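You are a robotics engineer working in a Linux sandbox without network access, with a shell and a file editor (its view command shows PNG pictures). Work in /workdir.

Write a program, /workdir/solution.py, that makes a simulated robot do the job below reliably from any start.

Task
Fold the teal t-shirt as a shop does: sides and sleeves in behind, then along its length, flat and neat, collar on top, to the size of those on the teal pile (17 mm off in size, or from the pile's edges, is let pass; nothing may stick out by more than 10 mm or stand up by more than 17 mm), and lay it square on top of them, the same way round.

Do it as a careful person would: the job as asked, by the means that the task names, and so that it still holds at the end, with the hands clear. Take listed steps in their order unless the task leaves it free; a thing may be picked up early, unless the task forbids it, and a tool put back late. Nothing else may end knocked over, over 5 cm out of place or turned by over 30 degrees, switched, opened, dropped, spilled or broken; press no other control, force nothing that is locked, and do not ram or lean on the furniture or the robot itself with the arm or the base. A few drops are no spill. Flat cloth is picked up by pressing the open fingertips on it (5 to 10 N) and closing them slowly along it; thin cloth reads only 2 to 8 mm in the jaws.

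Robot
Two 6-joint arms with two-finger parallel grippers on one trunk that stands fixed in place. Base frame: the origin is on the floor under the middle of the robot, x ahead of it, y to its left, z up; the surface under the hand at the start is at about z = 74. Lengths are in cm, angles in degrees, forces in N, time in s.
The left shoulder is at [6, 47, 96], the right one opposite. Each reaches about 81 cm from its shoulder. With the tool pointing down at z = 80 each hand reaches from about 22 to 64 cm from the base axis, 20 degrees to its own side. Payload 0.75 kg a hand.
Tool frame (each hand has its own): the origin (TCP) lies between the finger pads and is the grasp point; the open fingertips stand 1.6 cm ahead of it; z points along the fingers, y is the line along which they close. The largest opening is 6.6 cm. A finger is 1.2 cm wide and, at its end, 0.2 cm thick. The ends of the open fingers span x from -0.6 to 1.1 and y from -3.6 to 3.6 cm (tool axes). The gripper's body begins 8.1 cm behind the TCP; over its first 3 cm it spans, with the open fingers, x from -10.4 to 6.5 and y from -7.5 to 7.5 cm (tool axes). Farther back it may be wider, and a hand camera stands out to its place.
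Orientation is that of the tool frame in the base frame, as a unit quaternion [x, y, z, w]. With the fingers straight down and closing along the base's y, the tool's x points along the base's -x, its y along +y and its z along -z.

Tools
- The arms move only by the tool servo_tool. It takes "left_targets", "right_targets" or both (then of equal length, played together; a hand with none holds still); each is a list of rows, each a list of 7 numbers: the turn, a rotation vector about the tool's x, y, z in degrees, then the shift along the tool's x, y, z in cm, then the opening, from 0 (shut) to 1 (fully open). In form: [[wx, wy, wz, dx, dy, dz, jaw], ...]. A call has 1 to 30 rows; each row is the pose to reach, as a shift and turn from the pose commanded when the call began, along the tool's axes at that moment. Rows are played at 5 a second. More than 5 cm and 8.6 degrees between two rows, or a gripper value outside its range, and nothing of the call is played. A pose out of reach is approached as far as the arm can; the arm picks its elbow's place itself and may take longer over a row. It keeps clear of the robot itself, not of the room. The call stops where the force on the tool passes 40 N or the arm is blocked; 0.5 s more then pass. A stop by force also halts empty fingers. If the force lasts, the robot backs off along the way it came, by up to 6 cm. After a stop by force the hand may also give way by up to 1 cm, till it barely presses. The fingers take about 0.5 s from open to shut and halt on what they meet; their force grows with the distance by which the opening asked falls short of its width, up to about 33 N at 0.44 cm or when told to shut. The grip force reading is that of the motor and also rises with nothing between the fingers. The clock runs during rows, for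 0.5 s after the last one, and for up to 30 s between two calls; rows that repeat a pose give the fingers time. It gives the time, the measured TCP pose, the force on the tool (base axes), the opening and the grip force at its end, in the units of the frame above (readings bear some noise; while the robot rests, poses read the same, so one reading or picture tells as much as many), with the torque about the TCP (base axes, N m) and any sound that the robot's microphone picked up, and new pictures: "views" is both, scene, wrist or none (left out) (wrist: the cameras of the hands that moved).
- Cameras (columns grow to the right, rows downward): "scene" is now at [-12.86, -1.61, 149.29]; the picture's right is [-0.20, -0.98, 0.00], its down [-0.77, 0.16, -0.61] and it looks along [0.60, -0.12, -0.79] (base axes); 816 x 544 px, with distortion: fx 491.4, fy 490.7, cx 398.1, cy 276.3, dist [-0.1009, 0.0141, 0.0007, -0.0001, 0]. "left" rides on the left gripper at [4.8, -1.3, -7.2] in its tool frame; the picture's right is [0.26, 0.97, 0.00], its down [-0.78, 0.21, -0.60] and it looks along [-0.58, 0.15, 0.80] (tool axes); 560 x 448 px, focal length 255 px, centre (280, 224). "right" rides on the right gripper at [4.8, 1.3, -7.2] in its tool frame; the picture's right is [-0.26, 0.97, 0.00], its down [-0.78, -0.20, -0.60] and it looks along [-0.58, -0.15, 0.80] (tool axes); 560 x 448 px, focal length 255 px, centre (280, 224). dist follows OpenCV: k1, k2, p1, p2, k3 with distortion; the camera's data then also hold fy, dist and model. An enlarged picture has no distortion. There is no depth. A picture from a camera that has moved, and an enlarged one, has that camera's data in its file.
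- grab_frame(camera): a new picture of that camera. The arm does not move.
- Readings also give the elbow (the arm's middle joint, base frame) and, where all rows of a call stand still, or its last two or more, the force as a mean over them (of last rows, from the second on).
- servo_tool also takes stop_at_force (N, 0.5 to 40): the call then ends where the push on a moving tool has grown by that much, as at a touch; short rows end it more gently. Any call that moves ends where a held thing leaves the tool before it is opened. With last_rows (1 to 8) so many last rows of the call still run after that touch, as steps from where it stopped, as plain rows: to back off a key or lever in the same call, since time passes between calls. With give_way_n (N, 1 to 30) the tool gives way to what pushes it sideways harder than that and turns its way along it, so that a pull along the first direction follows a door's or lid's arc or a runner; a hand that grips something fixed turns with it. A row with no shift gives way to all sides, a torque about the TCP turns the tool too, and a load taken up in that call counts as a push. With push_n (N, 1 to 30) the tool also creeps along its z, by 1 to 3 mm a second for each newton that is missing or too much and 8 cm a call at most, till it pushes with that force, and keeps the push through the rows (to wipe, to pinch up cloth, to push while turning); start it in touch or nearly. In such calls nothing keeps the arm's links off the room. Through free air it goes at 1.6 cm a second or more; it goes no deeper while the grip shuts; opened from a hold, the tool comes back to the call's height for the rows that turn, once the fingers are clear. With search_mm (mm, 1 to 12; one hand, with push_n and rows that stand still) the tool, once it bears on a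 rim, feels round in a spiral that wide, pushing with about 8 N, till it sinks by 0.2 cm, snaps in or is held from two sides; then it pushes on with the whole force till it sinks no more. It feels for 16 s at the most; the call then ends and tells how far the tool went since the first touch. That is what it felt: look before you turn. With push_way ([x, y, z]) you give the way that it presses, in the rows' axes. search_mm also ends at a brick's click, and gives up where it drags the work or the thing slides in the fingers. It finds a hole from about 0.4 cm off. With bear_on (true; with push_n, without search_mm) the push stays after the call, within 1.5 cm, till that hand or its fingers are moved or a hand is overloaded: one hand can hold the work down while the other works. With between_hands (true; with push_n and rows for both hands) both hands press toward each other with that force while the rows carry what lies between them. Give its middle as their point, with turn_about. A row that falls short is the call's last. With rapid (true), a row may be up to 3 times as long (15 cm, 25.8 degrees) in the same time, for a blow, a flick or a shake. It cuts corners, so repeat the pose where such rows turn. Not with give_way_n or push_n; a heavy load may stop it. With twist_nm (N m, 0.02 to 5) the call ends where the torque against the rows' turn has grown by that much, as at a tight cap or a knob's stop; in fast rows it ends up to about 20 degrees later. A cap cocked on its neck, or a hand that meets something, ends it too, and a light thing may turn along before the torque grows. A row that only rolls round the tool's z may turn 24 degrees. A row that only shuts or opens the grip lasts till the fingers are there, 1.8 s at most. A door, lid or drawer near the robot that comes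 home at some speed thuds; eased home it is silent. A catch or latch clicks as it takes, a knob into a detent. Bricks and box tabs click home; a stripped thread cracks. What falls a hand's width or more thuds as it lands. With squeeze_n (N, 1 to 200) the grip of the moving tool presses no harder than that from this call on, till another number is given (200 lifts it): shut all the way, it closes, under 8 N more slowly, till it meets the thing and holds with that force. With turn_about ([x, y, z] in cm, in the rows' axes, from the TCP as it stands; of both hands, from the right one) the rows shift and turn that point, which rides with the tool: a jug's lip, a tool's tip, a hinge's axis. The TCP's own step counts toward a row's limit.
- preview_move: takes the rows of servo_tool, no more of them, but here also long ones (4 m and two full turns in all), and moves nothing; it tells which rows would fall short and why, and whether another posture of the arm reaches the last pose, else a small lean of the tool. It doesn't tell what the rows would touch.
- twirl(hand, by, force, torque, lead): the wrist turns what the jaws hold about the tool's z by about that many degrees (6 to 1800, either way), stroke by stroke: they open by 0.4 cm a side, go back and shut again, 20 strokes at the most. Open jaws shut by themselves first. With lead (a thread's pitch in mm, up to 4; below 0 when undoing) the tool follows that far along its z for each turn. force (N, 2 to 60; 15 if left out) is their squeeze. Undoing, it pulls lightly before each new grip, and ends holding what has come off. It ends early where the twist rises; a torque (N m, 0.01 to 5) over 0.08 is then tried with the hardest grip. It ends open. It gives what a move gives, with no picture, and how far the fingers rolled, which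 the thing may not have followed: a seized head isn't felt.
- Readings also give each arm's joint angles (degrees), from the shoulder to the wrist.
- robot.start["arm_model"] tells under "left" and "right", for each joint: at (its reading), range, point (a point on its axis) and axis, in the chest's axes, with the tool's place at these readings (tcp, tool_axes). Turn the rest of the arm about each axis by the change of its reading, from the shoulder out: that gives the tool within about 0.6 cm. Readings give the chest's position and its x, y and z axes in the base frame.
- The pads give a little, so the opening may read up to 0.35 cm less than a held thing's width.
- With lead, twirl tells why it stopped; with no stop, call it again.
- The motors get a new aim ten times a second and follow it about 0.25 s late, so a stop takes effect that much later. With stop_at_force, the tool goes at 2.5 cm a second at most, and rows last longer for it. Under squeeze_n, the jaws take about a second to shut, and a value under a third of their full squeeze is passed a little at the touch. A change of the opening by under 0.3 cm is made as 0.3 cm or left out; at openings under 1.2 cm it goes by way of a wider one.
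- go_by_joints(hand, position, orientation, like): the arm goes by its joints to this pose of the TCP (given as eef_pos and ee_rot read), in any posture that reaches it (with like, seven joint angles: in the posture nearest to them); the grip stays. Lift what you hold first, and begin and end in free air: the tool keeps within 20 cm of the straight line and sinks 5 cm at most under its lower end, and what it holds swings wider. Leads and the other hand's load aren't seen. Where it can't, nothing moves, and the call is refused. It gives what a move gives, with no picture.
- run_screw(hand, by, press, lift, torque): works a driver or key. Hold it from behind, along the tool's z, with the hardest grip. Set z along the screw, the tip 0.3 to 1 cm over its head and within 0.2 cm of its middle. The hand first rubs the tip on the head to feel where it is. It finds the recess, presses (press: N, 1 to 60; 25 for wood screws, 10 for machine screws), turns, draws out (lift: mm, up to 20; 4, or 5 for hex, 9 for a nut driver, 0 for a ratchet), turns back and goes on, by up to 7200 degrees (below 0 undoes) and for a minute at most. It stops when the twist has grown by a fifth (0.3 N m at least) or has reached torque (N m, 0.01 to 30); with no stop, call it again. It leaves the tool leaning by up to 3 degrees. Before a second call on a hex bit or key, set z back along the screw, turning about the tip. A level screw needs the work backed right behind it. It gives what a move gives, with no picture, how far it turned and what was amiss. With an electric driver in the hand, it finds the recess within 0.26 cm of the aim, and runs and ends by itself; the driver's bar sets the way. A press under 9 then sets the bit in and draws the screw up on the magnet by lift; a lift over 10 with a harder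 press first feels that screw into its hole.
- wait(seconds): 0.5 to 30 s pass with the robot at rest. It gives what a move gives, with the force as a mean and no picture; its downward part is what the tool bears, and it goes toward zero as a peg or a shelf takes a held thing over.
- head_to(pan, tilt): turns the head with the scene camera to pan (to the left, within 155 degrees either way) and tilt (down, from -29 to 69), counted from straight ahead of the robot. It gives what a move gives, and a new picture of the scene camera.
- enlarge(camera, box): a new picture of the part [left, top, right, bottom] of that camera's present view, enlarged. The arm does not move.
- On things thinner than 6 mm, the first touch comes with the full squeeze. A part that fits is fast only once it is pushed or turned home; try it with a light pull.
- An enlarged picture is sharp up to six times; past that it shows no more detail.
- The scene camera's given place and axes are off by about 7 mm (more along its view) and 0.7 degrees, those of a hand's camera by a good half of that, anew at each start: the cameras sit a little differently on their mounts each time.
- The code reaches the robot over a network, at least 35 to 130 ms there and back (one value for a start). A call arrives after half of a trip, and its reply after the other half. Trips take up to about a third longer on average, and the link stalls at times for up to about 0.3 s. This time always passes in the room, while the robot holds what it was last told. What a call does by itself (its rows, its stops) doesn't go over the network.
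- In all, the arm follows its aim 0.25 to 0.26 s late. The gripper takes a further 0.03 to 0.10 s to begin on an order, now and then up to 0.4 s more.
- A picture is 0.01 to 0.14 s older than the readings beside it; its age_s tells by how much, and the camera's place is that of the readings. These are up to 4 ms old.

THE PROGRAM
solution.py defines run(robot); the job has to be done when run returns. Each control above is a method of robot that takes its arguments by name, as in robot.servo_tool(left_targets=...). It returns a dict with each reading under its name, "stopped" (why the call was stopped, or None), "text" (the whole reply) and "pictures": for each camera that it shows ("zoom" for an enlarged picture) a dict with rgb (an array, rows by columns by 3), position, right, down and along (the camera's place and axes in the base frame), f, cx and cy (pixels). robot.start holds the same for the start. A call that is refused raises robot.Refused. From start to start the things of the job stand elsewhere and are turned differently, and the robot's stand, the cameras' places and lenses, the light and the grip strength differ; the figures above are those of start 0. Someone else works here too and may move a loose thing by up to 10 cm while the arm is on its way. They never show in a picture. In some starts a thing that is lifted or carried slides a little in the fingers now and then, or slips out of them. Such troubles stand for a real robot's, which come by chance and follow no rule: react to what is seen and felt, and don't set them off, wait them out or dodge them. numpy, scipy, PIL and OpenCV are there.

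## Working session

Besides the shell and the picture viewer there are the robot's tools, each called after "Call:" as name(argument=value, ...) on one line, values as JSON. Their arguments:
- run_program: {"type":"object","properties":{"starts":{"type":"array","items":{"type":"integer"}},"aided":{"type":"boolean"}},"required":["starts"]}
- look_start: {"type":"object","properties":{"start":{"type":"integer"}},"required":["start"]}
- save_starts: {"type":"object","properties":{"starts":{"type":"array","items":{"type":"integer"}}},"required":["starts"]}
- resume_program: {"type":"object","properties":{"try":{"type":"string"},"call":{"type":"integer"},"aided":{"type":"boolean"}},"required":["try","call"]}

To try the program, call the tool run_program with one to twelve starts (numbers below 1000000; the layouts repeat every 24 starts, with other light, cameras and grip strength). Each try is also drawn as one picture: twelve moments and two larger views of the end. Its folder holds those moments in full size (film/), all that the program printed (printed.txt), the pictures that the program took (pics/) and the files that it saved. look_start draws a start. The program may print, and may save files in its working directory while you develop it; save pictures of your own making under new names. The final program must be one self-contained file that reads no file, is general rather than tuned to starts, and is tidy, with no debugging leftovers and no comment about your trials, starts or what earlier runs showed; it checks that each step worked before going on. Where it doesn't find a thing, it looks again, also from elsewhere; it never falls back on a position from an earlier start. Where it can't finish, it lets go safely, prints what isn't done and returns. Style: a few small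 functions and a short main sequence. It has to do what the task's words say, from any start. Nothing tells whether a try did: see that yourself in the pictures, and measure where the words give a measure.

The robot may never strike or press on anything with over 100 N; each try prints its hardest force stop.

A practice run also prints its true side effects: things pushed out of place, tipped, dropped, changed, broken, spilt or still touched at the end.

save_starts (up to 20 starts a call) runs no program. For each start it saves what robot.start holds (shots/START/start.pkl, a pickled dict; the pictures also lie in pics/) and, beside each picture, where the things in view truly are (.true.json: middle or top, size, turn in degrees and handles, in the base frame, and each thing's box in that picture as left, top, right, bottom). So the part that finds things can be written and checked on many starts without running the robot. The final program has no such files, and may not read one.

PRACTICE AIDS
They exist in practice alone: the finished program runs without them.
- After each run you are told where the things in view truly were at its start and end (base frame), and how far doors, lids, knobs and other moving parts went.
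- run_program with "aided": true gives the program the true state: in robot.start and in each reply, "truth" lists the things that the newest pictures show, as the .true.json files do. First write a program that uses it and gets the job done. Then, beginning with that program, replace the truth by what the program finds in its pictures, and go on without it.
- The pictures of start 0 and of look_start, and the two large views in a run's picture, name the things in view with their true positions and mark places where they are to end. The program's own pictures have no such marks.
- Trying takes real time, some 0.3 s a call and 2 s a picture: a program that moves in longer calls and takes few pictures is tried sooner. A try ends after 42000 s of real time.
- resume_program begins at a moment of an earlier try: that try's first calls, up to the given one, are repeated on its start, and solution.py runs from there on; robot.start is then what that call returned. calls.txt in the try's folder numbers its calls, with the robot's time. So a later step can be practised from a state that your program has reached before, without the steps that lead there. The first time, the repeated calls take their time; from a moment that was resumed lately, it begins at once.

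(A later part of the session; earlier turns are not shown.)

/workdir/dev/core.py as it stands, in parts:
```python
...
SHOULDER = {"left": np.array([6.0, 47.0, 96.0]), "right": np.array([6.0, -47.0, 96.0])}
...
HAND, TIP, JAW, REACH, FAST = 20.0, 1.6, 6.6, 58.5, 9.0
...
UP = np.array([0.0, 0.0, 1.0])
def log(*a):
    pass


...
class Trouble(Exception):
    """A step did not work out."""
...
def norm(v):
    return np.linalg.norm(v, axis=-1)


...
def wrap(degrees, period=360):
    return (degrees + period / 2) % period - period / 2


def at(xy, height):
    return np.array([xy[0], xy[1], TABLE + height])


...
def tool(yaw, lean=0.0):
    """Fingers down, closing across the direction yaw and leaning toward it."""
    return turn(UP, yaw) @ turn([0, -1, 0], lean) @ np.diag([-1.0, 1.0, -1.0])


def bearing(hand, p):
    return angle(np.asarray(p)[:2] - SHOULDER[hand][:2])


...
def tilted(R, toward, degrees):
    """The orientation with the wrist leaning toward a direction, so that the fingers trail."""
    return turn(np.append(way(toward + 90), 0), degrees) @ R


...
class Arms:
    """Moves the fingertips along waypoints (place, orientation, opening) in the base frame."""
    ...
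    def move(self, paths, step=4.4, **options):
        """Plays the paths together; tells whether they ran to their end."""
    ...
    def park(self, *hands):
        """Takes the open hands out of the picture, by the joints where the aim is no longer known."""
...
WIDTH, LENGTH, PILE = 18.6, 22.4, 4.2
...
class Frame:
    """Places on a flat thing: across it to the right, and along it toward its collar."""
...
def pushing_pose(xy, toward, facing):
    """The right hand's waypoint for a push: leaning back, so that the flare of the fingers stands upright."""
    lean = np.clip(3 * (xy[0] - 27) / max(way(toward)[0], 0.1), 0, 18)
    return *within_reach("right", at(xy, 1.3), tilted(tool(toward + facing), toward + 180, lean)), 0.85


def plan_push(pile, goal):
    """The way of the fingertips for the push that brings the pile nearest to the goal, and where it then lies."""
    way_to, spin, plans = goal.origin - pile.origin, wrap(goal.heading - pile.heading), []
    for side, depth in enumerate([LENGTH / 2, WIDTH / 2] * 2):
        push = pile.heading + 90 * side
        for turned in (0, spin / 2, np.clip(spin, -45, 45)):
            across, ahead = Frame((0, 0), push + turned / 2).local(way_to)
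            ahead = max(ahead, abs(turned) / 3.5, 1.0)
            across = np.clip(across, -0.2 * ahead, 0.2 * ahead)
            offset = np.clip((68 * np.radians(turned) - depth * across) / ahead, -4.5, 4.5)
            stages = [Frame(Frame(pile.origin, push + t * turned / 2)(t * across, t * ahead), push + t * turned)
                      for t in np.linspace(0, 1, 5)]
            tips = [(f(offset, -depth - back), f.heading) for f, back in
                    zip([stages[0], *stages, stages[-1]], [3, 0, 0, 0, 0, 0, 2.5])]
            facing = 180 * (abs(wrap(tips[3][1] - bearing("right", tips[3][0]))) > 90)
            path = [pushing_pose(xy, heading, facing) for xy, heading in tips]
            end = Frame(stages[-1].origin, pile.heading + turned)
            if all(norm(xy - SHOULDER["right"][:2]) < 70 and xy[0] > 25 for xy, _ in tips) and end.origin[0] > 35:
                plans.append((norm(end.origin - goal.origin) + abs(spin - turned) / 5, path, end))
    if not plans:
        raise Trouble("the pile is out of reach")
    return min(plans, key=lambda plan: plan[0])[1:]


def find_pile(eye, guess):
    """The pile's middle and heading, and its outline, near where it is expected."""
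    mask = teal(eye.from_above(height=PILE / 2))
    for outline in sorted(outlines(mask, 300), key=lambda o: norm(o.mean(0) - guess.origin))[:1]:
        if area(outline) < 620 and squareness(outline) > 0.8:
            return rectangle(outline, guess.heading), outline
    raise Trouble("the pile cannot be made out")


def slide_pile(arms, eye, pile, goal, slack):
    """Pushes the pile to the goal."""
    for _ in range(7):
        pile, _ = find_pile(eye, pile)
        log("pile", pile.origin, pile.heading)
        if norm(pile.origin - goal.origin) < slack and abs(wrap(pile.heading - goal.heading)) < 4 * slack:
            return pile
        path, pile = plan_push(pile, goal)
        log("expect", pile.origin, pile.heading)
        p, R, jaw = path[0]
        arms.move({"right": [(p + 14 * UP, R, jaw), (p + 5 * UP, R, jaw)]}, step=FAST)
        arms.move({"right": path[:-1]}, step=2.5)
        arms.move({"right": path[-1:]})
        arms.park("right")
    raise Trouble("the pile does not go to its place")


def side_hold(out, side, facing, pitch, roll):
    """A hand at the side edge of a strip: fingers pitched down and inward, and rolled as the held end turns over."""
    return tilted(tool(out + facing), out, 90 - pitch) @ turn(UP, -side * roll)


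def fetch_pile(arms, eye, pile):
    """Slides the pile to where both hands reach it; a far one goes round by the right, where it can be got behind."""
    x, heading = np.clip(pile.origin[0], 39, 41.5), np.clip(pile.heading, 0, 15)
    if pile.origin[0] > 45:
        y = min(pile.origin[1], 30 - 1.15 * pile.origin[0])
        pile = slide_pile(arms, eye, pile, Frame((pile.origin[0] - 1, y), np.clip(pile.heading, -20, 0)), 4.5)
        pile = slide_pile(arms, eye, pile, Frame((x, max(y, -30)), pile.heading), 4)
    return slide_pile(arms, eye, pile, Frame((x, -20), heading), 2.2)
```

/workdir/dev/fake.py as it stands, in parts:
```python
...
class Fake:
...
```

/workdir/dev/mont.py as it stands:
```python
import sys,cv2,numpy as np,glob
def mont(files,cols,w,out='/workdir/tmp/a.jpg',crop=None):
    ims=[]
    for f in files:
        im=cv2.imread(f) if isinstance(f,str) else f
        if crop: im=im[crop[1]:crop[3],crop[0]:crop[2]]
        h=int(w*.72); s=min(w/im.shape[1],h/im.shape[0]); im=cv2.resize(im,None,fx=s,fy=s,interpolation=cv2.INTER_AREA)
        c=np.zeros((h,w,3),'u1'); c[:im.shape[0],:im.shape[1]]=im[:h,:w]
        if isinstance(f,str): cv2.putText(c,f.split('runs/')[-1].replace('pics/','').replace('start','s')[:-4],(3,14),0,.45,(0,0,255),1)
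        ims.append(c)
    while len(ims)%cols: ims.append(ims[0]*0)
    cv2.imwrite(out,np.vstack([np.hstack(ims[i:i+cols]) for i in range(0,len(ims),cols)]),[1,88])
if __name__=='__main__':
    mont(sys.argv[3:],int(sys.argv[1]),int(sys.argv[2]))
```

View /workdir/tmp/a.jpg

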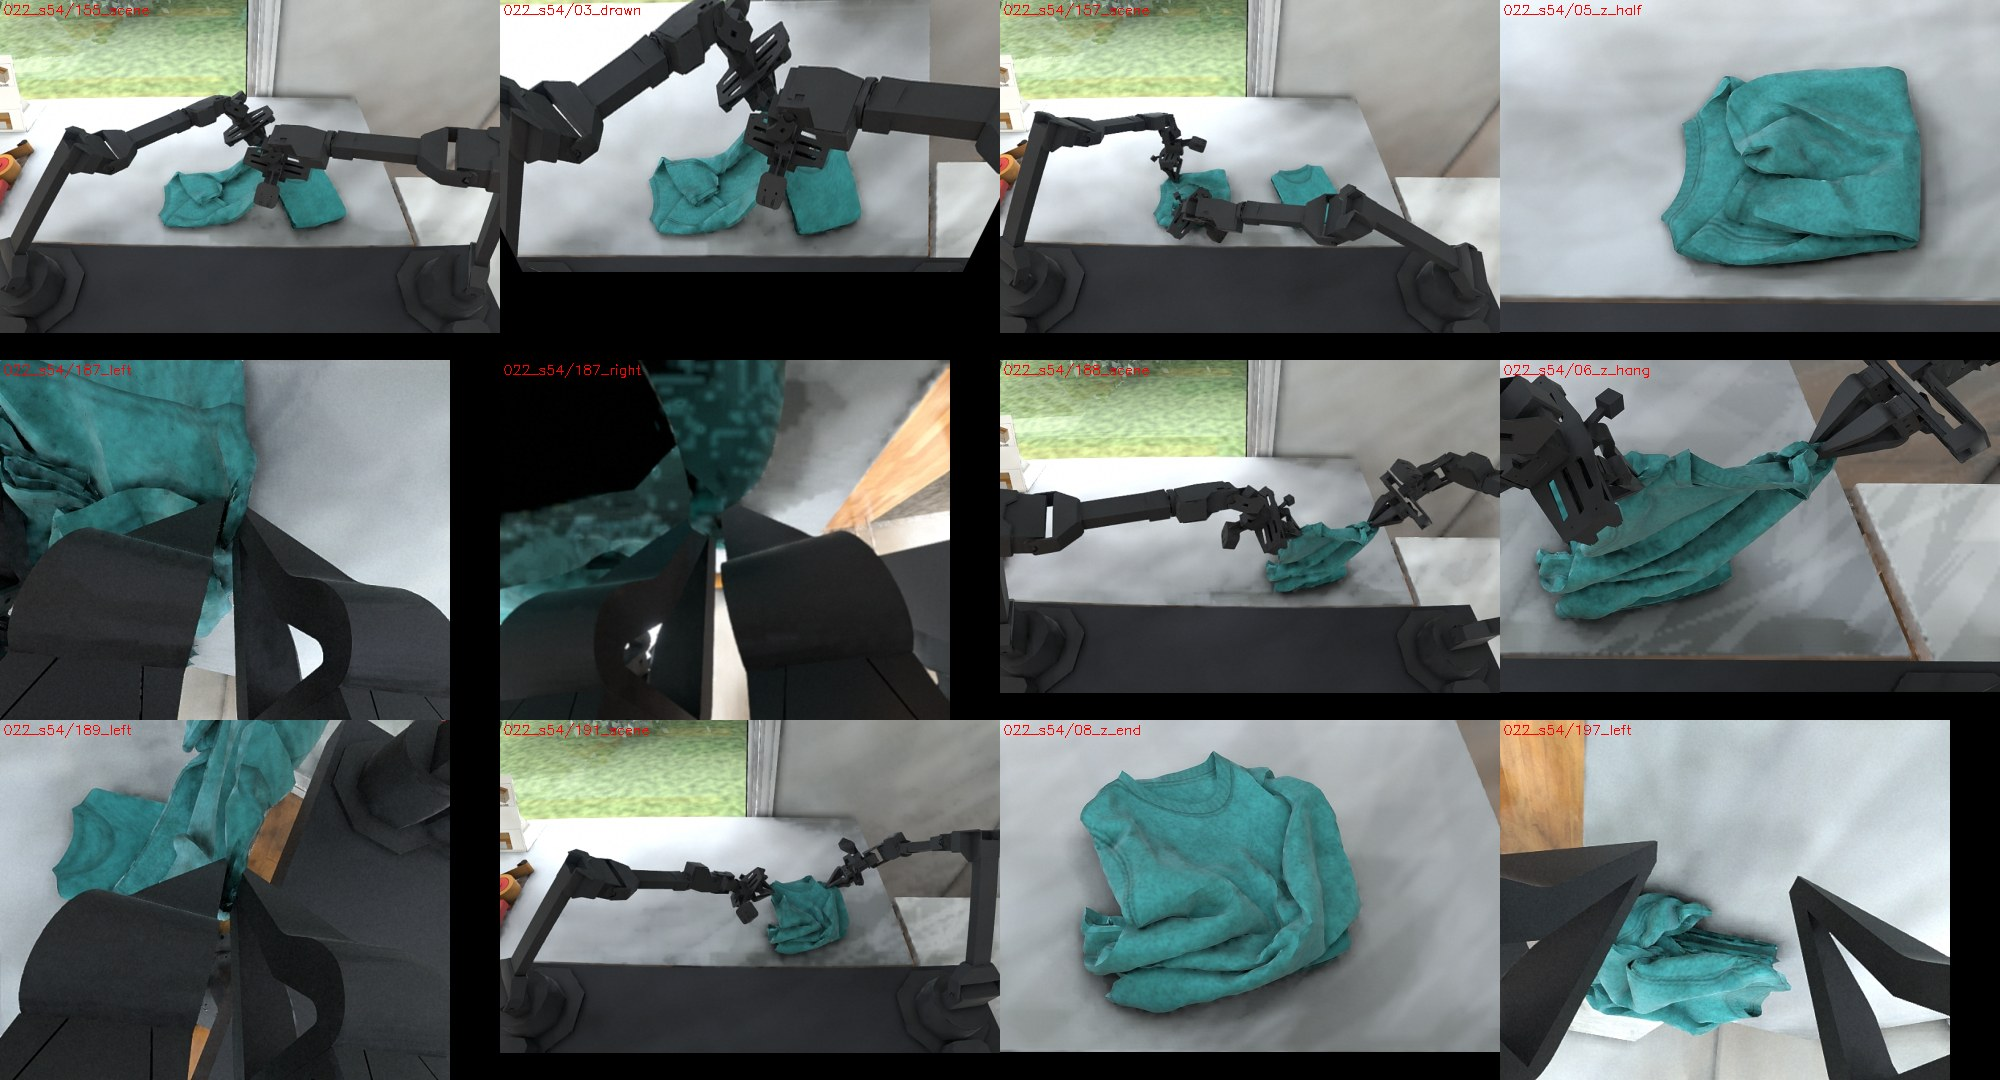

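```bash
cd /workdir
R=runs/018_start54; ls $R $R/pics | grep png | tr '\n' ' '; P=$R/pics; python3 dev/mont.py 3 640 $(ls $P/*scene.png | tail -4) $(ls $R/*z_hang.png $R/*z_mid.png $R/*z_end.png $R/*z_shifted.png) $(ls $P/*right.png | tail -3 | head -1)
```

```text
01_strip.png 02_shifted.png 03_z_shifted.png 04_z_hang.png 05_z_mid.png 06_end.png 07_z_end.png film.png 115_zoom.png 116_scene.png 117_zoom.png 118_zoom.png 122_zoom.png 123_zoom.png 125_zoom.png 130_right.png 135_zoom.png 136_zoom.png 143_left.png 143_right.png 151_left.png 151_right.png 159_left.png 159_right.png 160_scene.png 161_left.png 161_right.png 161_scene.png 162_zoom.png 163_left.png 163_right.png 163_scene.png 164_zoom.png 165_left.png 165_right.png 165_scene.png 169_zoom.png 170_zoom.png 
```

View /workdir/tmp/a.jpg

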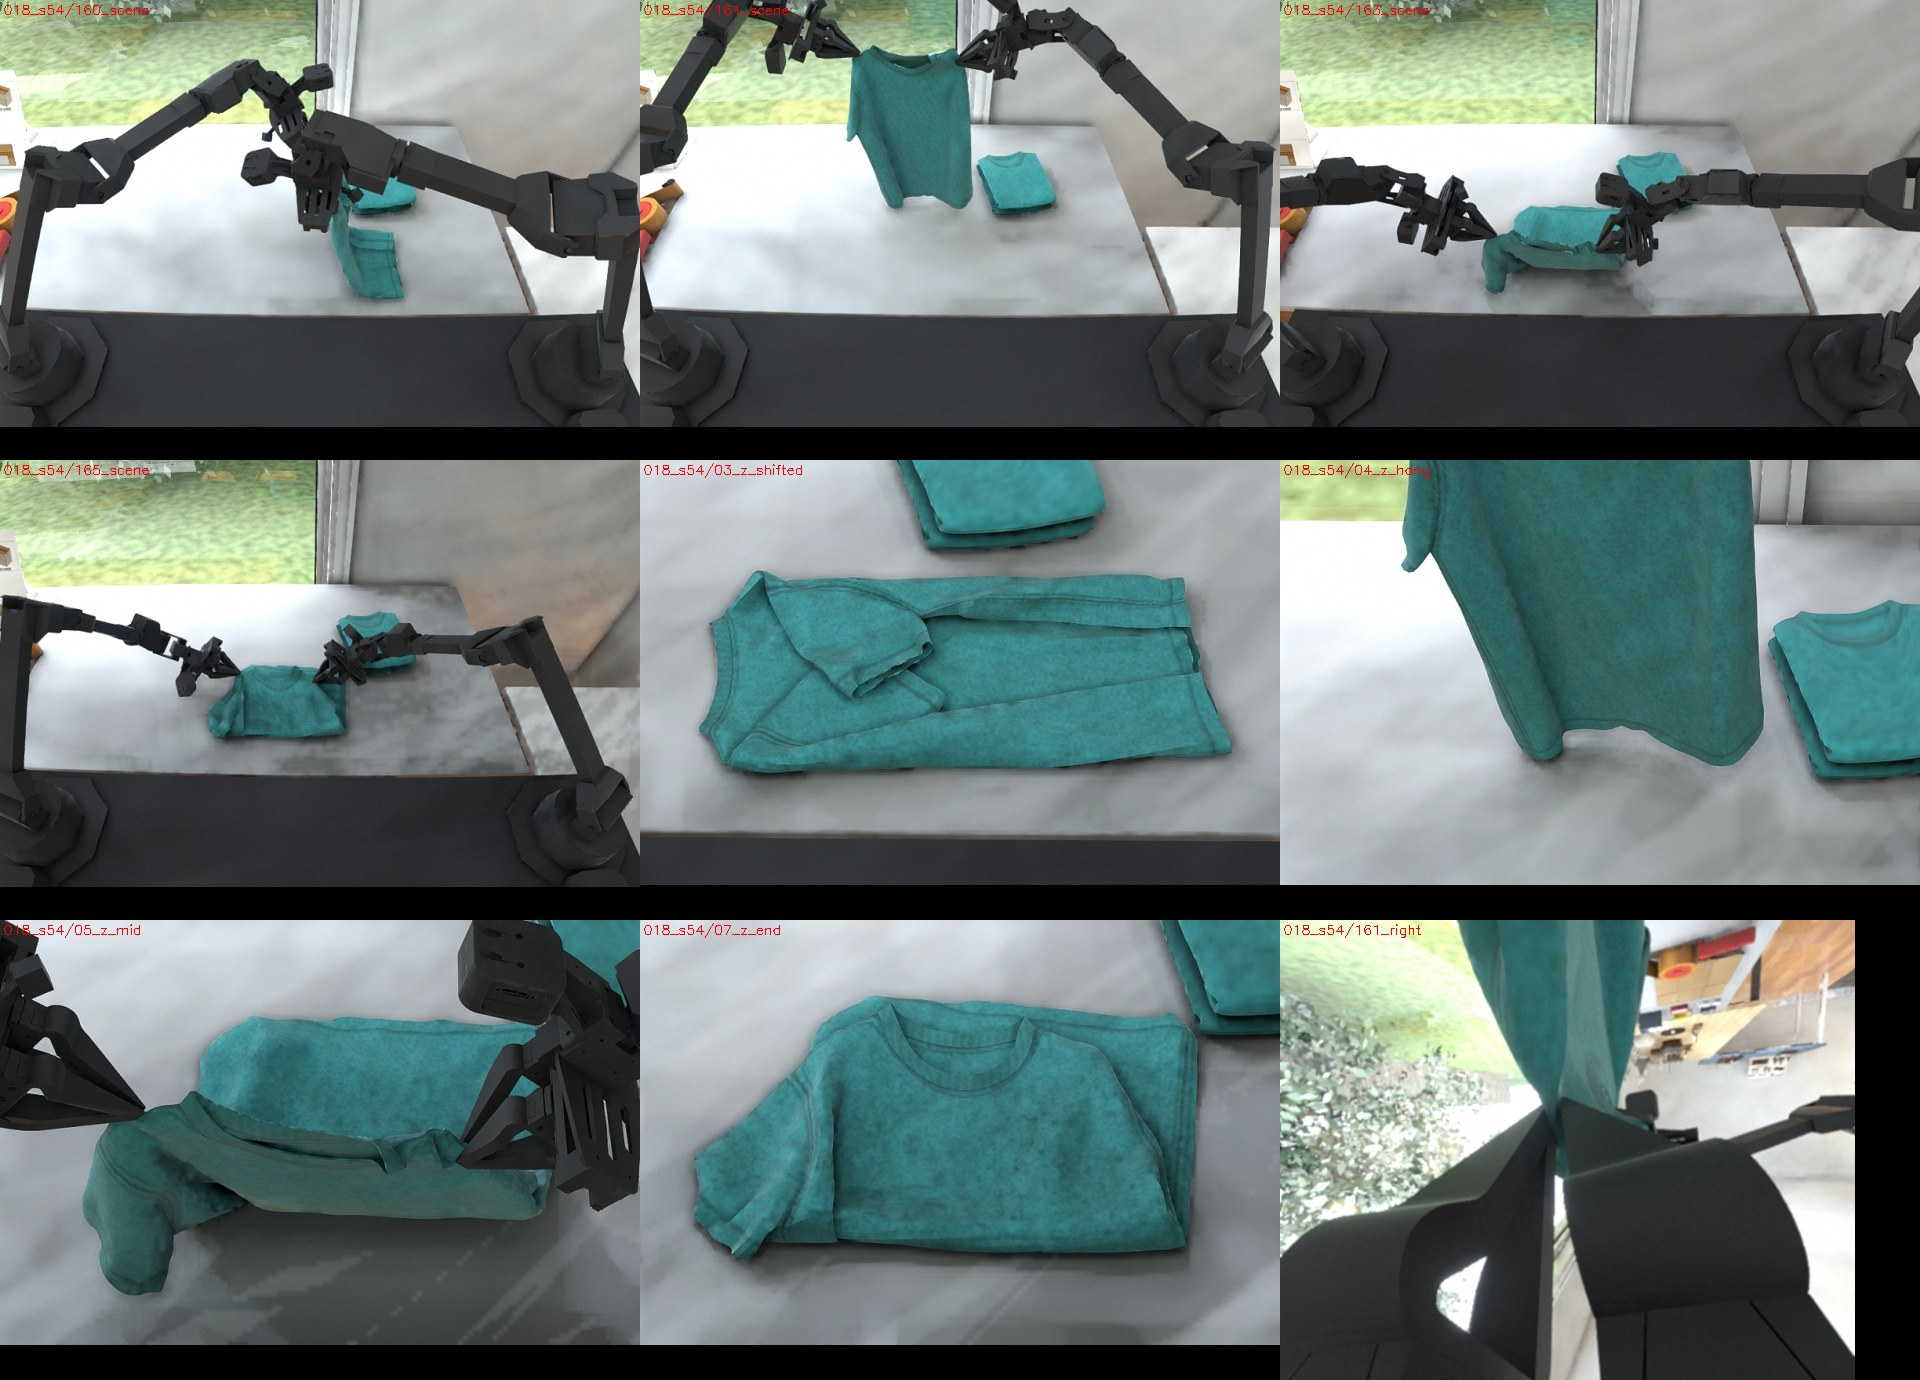

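```bash
cd /workdir && R=runs/022_start54; P=$R/pics; python3 dev/mont.py 3 660 $P/154_left.png $P/154_right.png $R/05_z_half.png $P/157_left.png $P/157_right.png $P/173_left.png
```

```text
(no output)
```

View /workdir/tmp/a.jpg

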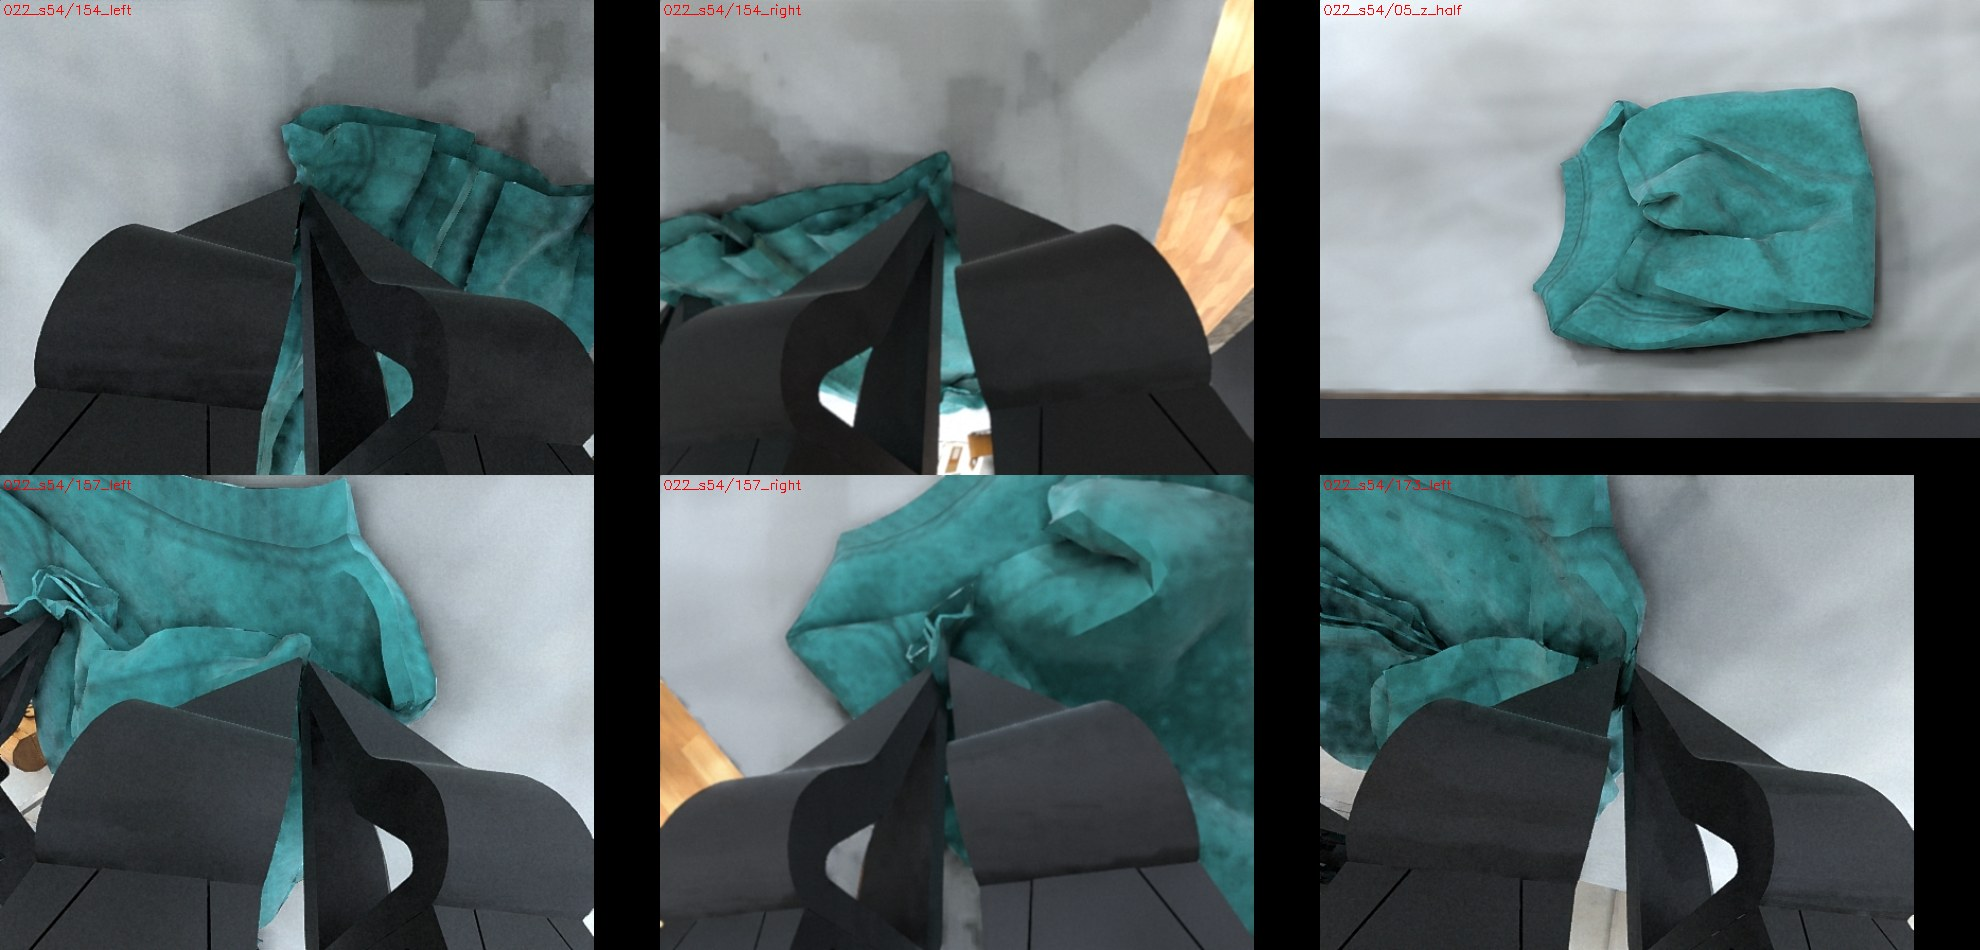

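```bash
cd /workdir
cat tmp/p4.py; grep -h "out of reach" runs/022_start54/log.txt | cut -c200-700 | head -4; grep -E "pile|expect" runs/022_start54/log.txt runs/020_start54/log.txt | cut -c1-150
```

```text
import sys; sys.path.insert(0,'/workdir/dev'); import core,fake; from core import *
L="0 (39.9,-35.2,-13) 1 (39.6,-25.3,7) 2 (39.5,-22.3,-6) 3 (48.8,-43,-21) 4 (46.4,-31.4,1) 5 (41.8,-29.6,-23) 6 (56.6,-19.8,14) 7 (37,-35.1,3) 8 (40.5,-30.1,-18) 9 (43,-29.7,31) 10 (52.2,-20.1,-14) 11 (39.5,-34.3,26) 12 (49,-25.5,-12) 13 (55.5,-23.8,-12) 14 (44.9,-25.2,-14) 15 (54.7,-14.6,-28) 16 (40.8,-31.3,6) 17 (47.5,-25.6,-14) 18 (52.2,-17.7,-12) 19 (43.9,-29.7,-11) 20 (41,-39.8,1) 21 (42.4,-45.6,-28) 22 (52.6,-20.5,31) 23 (41.6,-23.8,-30)".split()
core.find_pile=lambda e,g:(g,None); S=['']; pp=core.plan_push
def plan(p,g):
    path,e=pp(p,g); R=path[1][1]; d=unit(path[3][0]-path[1][0]); S[0]+=f' >({e.origin[0]:.0f},{e.origin[1]:.0f},{e.heading:.0f} l{np.degrees(np.arcsin(R[:,2]@d)):.0f})'; return path,e
core.plan_push=plan
def lg(*a):
    if a[0]=='move' and a[1].reply['text']: S[0]+=a[1].reply['text']
core.log=lg
for k,v in zip(L[::2],L[1::2]):
    v=eval(v); home=Frame(v[:2],v[2]); r=fake.Fake(0); r.prev={'left':None,'right':None}; arms=Arms(r); arms.park('left','right'); S[0]=f'{k} {v}'
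    try: p=fetch_pile(arms,None,home); S[0]+=' |'; slide_pile(arms,None,p,home,2.8)
    except Trouble as e: S[0]+=str(e)
    print(S[0])
f reach, approached as far as the arm can: row 4 (row 4: the arm would meet the robot's body; short by 1.3 cm and 0.0 degrees)
f reach, approached as far as the arm can: row 1 (row 1: the arm would meet the robot's body; short by 0.8 cm and 0.0 degrees)
each, approached as far as the arm can: row 1 (row 1: the arm would meet the robot's body; short by 0.8 cm and 0.0 degrees)
f reach, approached as far as the arm can: row 1 (row 1: the arm would meet the robot's body; short by 0.8 cm and 0.0 degrees)
runs/022_start54/log.txt:[9] pile [ 56.82 -19.6 ] 12.969252586364746
runs/022_start54/log.txt:[9] expect [ 55.82 -35.34] 0.0
runs/022_start54/log.txt:[32] pile [ 57.77 -36.81] -0.6820602416992188
runs/022_start54/log.txt:[33] pile [ 57.78 -36.81] -0.6861495971679688
runs/022_start54/log.txt:[33] expect [ 41.46 -33.34] -0.6820602416992188
runs/022_start54/log.txt:[53] pile [ 39.63 -34.21] 1.7357045412063599
runs/022_start54/log.txt:[53] expect [ 40.43 -30.01] -0.6820602416992188
runs/022_start54/log.txt:[72] pile [ 39.8  -30.24] 1.3803523778915405
runs/022_start54/log.txt:[74] pile [ 39.84 -30.23] 1.4232032299041748
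runs/022_start54/log.txt:[74] expect [ 40.57 -20.12] 12.969252586364746
runs/022_start54/log.txt:[99] pile [ 39.41 -20.51] 16.313852310180664
runs/022_start54/log.txt:[100] dump 01_z_pile
runs/020_start54/log.txt:[10] pile [ 56.82 -19.6 ] 12.969252586364746
runs/020_start54/log.txt:[10] expect [ 55.82 -35.34] 0.0
runs/020_start54/log.txt:[34] pile [ 57.98 -36.77] -0.8303146362304688
runs/020_start54/log.txt:[36] pile [ 57.98 -36.78] -1.0110092163085938
runs/020_start54/log.txt:[36] expect [ 41.45 -33.2 ] -0.8303146362304688
runs/020_start54/log.txt:[59] pile [ 39.53 -34.04] 0.702976405620575
runs/020_start54/log.txt:[60] expect [ 40.34 -30.  ] -0.8303146362304688
runs/020_start54/log.txt:[82] pile [ 39.74 -30.19] 1.388715386390686
runs/020_start54/log.txt:[84] pile [ 39.71 -30.19] 1.3971798419952393
runs/020_start54/log.txt:[84] expect [ 40.44 -20.13] 12.969252586364746
runs/020_start54/log.txt:[109] pile [ 39.27 -20.43] 16.27387046813965
runs/020_start54/log.txt:[109] expect [ 41.5 -20. ] 14.621561527252197
runs/020_start54/log.txt:[127] pile [ 41.37 -19.98] 15.154071807861328
runs/020_start54/log.txt:[129] dump 01_z_pile
```

```bash
cd /workdir && python3 - <<'E'
s=open('dev/core.py').read()
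a=s.index("def plan_push("); b=s.index("def find_pile(")
s=s[:a]+'''def pushed(middle, heading, push, t, back=0.0):
    """The pile's middle (a complex number) and heading part way through a push, and the place of the fingertips."""
    side, ahead, slip, curve = push
    depth = np.where(side % 180, WIDTH, LENGTH) / 2 + 0.5
    half_way, now = (np.exp(1j * np.radians(heading + side + k * t * ahead * curve)) for k in (0.5, 1))
    middle = middle + t * ahead * (1 - 1j * slip) * half_way
    return middle, heading + t * ahead * curve, middle - now * (depth + back + 1j * (1.19 * curve - depth * slip))


def plan_push(pile, goal, limit):
    """The first of the fewest pushes that bring the pile to the goal, with the fingertips to the right of the limit."""
    pushes = np.array([(side, ahead, slip, curve) for side in (0, 90, 180, 270)
                       for ahead in (1.5, 2.7, 4, 6, 8.5, 11, 14, 18, 23) for slip in (-0.17, 0, 0.17)
                       for curve in (-3.3, -1.6, -0.7, 0, 0.7, 1.6, 3.3) if slip * curve > -0.3]).T
    middle, heading, first, best = np.array([complex(*pile.origin)]), np.array([pile.heading]), None, (np.inf, None)
    lowest = min(-38, pile.origin[1] - 1, goal.origin[1] - 1)
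    for count in range(4):
        fine = True
        for t, back in ((0, 3), (0.5, 0), (1, 0)):
            there, turned, tips = pushed(middle[:, None], heading[:, None], pushes, t, back)
            cos, sin = abs(np.cos(np.radians(turned))), abs(np.sin(np.radians(turned)))
            fine &= (abs(tips - complex(*SHOULDER["right"][:2])) < 69.5) & (tips.real > 26) & (tips.imag < limit)
            if t:
                fine &= ((there.real - 11.4 * cos - 9.4 * sin > 24.5) & (there.imag > lowest)
                         & (there.imag + 11.4 * sin + 9.4 * cos < limit + 4))
        origin, choice = np.nonzero(fine)
        middle, heading, first = there[fine], turned[fine], choice if first is None else first[origin]
        cost = abs(middle - complex(*goal.origin)) + abs(heading - goal.heading) / 4 + 1.2 * count
        order = np.argsort(cost)[:6000]
        cells = np.round(np.c_[middle.real / 3, middle.imag / 3, heading / 12][order])
        keep = order[np.sort(np.unique(cells, axis=0, return_index=True)[1])[:250]]
        if len(keep) and cost[keep[0]] < best[0]:
            best = cost[keep[0]], pushes[:, first[keep[0]]]
        middle, heading, first = middle[keep], heading[keep], first[keep]
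    if best[1] is None:
        raise Trouble("the pile is out of reach")
    return best[1]


def push_pile(arms, pile, push):
    """Makes the push with the right hand's open fingers, and tells where the pile should then lie."""
    stages = [pushed(complex(*pile.origin), pile.heading, push, t, back)
              for t, back in ((0, 3), *((t, 0) for t in np.linspace(0, 1, 6)), (1, 2.5))]
    tips = [(np.array([tip.real, tip.imag]), heading + push[0]) for _, heading, tip in stages]
    facing = 180 * (abs(wrap(tips[4][1] - bearing("right", tips[4][0]))) > 90)
    path = [pushing_pose(xy, toward, facing) for xy, toward in tips]
    p, R, jaw = path[0]
    arms.move({"right": [(p + 15 * UP, R, jaw), (p + 6 * UP, R, jaw)]}, step=FAST)
    arms.move({"right": path[:-1]}, step=3)
    arms.move({"right": path[-1:]})
    arms.park("right")
    return Frame((stages[-1][0].real, stages[-1][0].imag), stages[-1][1])


'''+s[b:]
a=s.index("def slide_pile("); b=s.index("def side_hold(")
s=s[:a]+'''def slide_pile(arms, eye, pile, goal, slack, limit):
    """Pushes the pile to the goal."""
    for _ in range(12):
        pile, _ = find_pile(eye, pile)
        log("pile", pile.origin, pile.heading)
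        if norm(pile.origin - goal.origin) < slack and abs(pile.heading - goal.heading) < 4 * slack:
            return pile
        push = plan_push(pile, goal, limit)
        pile = push_pile(arms, pile, push)
        log("expect", pile.origin, pile.heading, push)
    raise Trouble("the pile does not go to its place")


'''+s[b:s.index("def fetch_pile(")]
s=s.replace("at(xy, 1.3), tilted(tool(toward + facing)","at(xy, 1.6), tilted(tool(toward + facing)")
open('dev/core.py','w').write(s.rstrip()+'\n')
E
cat > tmp/p5.py <<'E'
import sys,time; sys.path.insert(0,'/workdir/dev'); import core,fake; from core import *
L="0 (39.9,-35.2,-13) 1 (39.6,-25.3,7) 2 (39.5,-22.3,-6) 3 (48.8,-43,-21) 4 (46.4,-31.4,1) 5 (41.8,-29.6,-23) 6 (56.6,-19.8,14) 7 (37,-35.1,3) 8 (40.5,-30.1,-18) 9 (43,-29.7,31) 10 (52.2,-20.1,-14) 11 (39.5,-34.3,26) 12 (49,-25.5,-12) 13 (55.5,-23.8,-12) 14 (44.9,-25.2,-14) 15 (54.7,-14.6,-28) 16 (40.8,-31.3,6) 17 (47.5,-25.6,-14) 18 (52.2,-17.7,-12) 19 (43.9,-29.7,-11) 20 (41,-39.8,1) 21 (42.4,-45.6,-28) 22 (52.6,-20.5,31) 23 (41.6,-23.8,-30)".split()
rng=np.random.default_rng(0)
core.find_pile=lambda e,g:(Frame(g.origin+rng.normal(0,.7,2),g.heading+rng.normal(0,2.5)),None); S=['']; T=[]
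pp=core.plan_push
def plan(*a):
    t=time.process_time(); r=pp(*a); T.append(time.process_time()-t); return r
core.plan_push=plan
def lg(*a):
    if a[0]=='move' and a[1].reply['text']: S[0]+=a[1].reply['text']
    if a[0]=='expect': S[0]+=f' >({a[1][0]:.0f},{a[1][1]:.0f},{a[2]:.0f})'
core.log=lg
for k,v in zip(L[::2],L[1::2]):
    v=eval(v); home=Frame(v[:2],v[2]); r=fake.Fake(0); r.prev={'left':None,'right':None}; arms=Arms(r); arms.park('left','right'); S[0]=f'{k} {v}'
    try: p=slide_pile(arms,None,home,Frame((36.8,-9),-90),1.7,1); S[0]+=' |'; t=arms.reply['time']; slide_pile(arms,None,p,home,3.2,20); S[0]+=f" {arms.reply['time']-t:.0f}s"
    except Trouble as e: S[0]+=str(e)
    print(S[0])
print(np.mean(T))
E
python3 tmp/p5.py
```

```text
0 (39.9, -35.2, -13) >(48,-23,-34) >(37,-9,-92) | >(44,-25,-35) >(48,-19,-24) >(39,-35,-12) 27s
1 (39.6, -25.3, 7) >(55,-24,-15) >(39,-8,-92) | >(51,-27,-16) >(43,-25,-2) 19s
2 (39.5, -22.3, -6) >(47,-11,-48) >(37,-14,-84) >(37,-9,-92) | >(52,-27,-14) >(40,-23,-5) 18s
3 (48.8, -43, -21) >(53,-30,-39) >(37,-13,-76) >(37,-8,-88)the pile is out of reach
4 (46.4, -31.4, 1) >(52,-14,-54) >(38,-21,-98) >(37,-8,-90) | >(49,-26,-15) >(49,-31,3) 20s
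5 (41.8, -29.6, -23) >(45,-22,-48) >(39,-9,-98) | >(48,-31,-17) >(44,-31,-25) 19s
6 (56.6, -19.8, 14) >(55,-34,-8) >(36,-22,-80) >(39,-27,-77) >(37,-8,-90) | >(37,-22,-71) >(50,-35,-11) >(53,-20,12) >(56,-18,19) 35s
7 (37, -35.1, 3) >(50,-16,-72) >(47,-8,-83) >(36,-10,-88) | >(49,-29,-18) >(42,-25,-34) >(46,-18,-35) >(38,-35,-2) 35s
8 (40.5, -30.1, -18) >(45,-21,-43) >(37,-9,-89) | >(48,-31,-17) >(42,-31,-16) 19s
9 (43, -29.7, 31) >(56,-24,-14) >(40,-9,-93) >(38,-9,-90) >(37,-10,-90) | >(39,-19,-62) >(48,-13,-44) >(46,-36,35) >(43,-29,29) 35s
10 (52.2, -20.1, -14) >(51,-32,-16) >(43,-22,-44) >(37,-9,-91) | >(51,-28,-17) >(52,-21,-13) 20s
11 (39.5, -34.3, 26) >(45,-14,-53) >(40,-17,-60) >(42,-27,-77) >(42,-26,-77) >(36,-9,-90) | >(52,-27,-11) >(37,-26,-3) >(40,-38,13) >(40,-34,21) 34s
12 (49, -25.5, -12) >(54,-25,-16) >(36,-9,-92) | >(49,-29,-20) >(50,-26,-14) 20s
13 (55.5, -23.8, -12) >(38,-7,-91) >(36,-7,-90)the pile is out of reach
14 (44.9, -25.2, -14) >(51,-13,-34) >(40,-27,-62) >(41,-32,-71) >(36,-15,-100) >(36,-9,-92) | >(52,-28,-14) >(45,-26,-13) 19s
15 (54.7, -14.6, -28) >(54,-26,-9) >(38,-9,-86) | >(48,-24,-26) >(52,-20,-27) >(54,-16,-26) 27s
16 (40.8, -31.3, 6) >(47,-15,-53) >(45,-9,-77) >(38,-9,-93) >(36,-9,-89) | >(51,-24,-9) >(40,-25,6) >(40,-32,5) 28s
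17 (47.5, -25.6, -14) >(54,-25,-17) >(37,-9,-91) | >(49,-27,-17) 11s
18 (52.2, -17.7, -12) >(50,-24,-31) >(41,-9,-91) >(37,-9,-91) | >(48,-25,-29) >(43,-34,-24) >(46,-17,7) >(52,-17,-12) 36s
19 (43.9, -29.7, -11) >(46,-21,-40) >(38,-9,-87) | >(47,-21,-25) >(44,-30,-9) 19s
20 (41, -39.8, 1) >(49,-23,-28) >(39,-15,-71) >(37,-9,-89) | >(49,-23,-26) >(43,-39,3) 19s
21 (42.4, -45.6, -28) >(55,-26,-14) >(37,-9,-90) | >(50,-28,-16) >(43,-45,-29) 20s
22 (52.6, -20.5, 31) >(55,-34,-11) >(37,-18,-88) >(39,-27,-78) >(36,-15,-86) >(37,-9,-89) | >(49,-30,-10) >(50,-22,21) >(52,-21,29) 28s
23 (41.6, -23.8, -30) >(50,-29,-18) >(38,-9,-94) | >(45,-25,-38) 10s
0.1334322133412698
```

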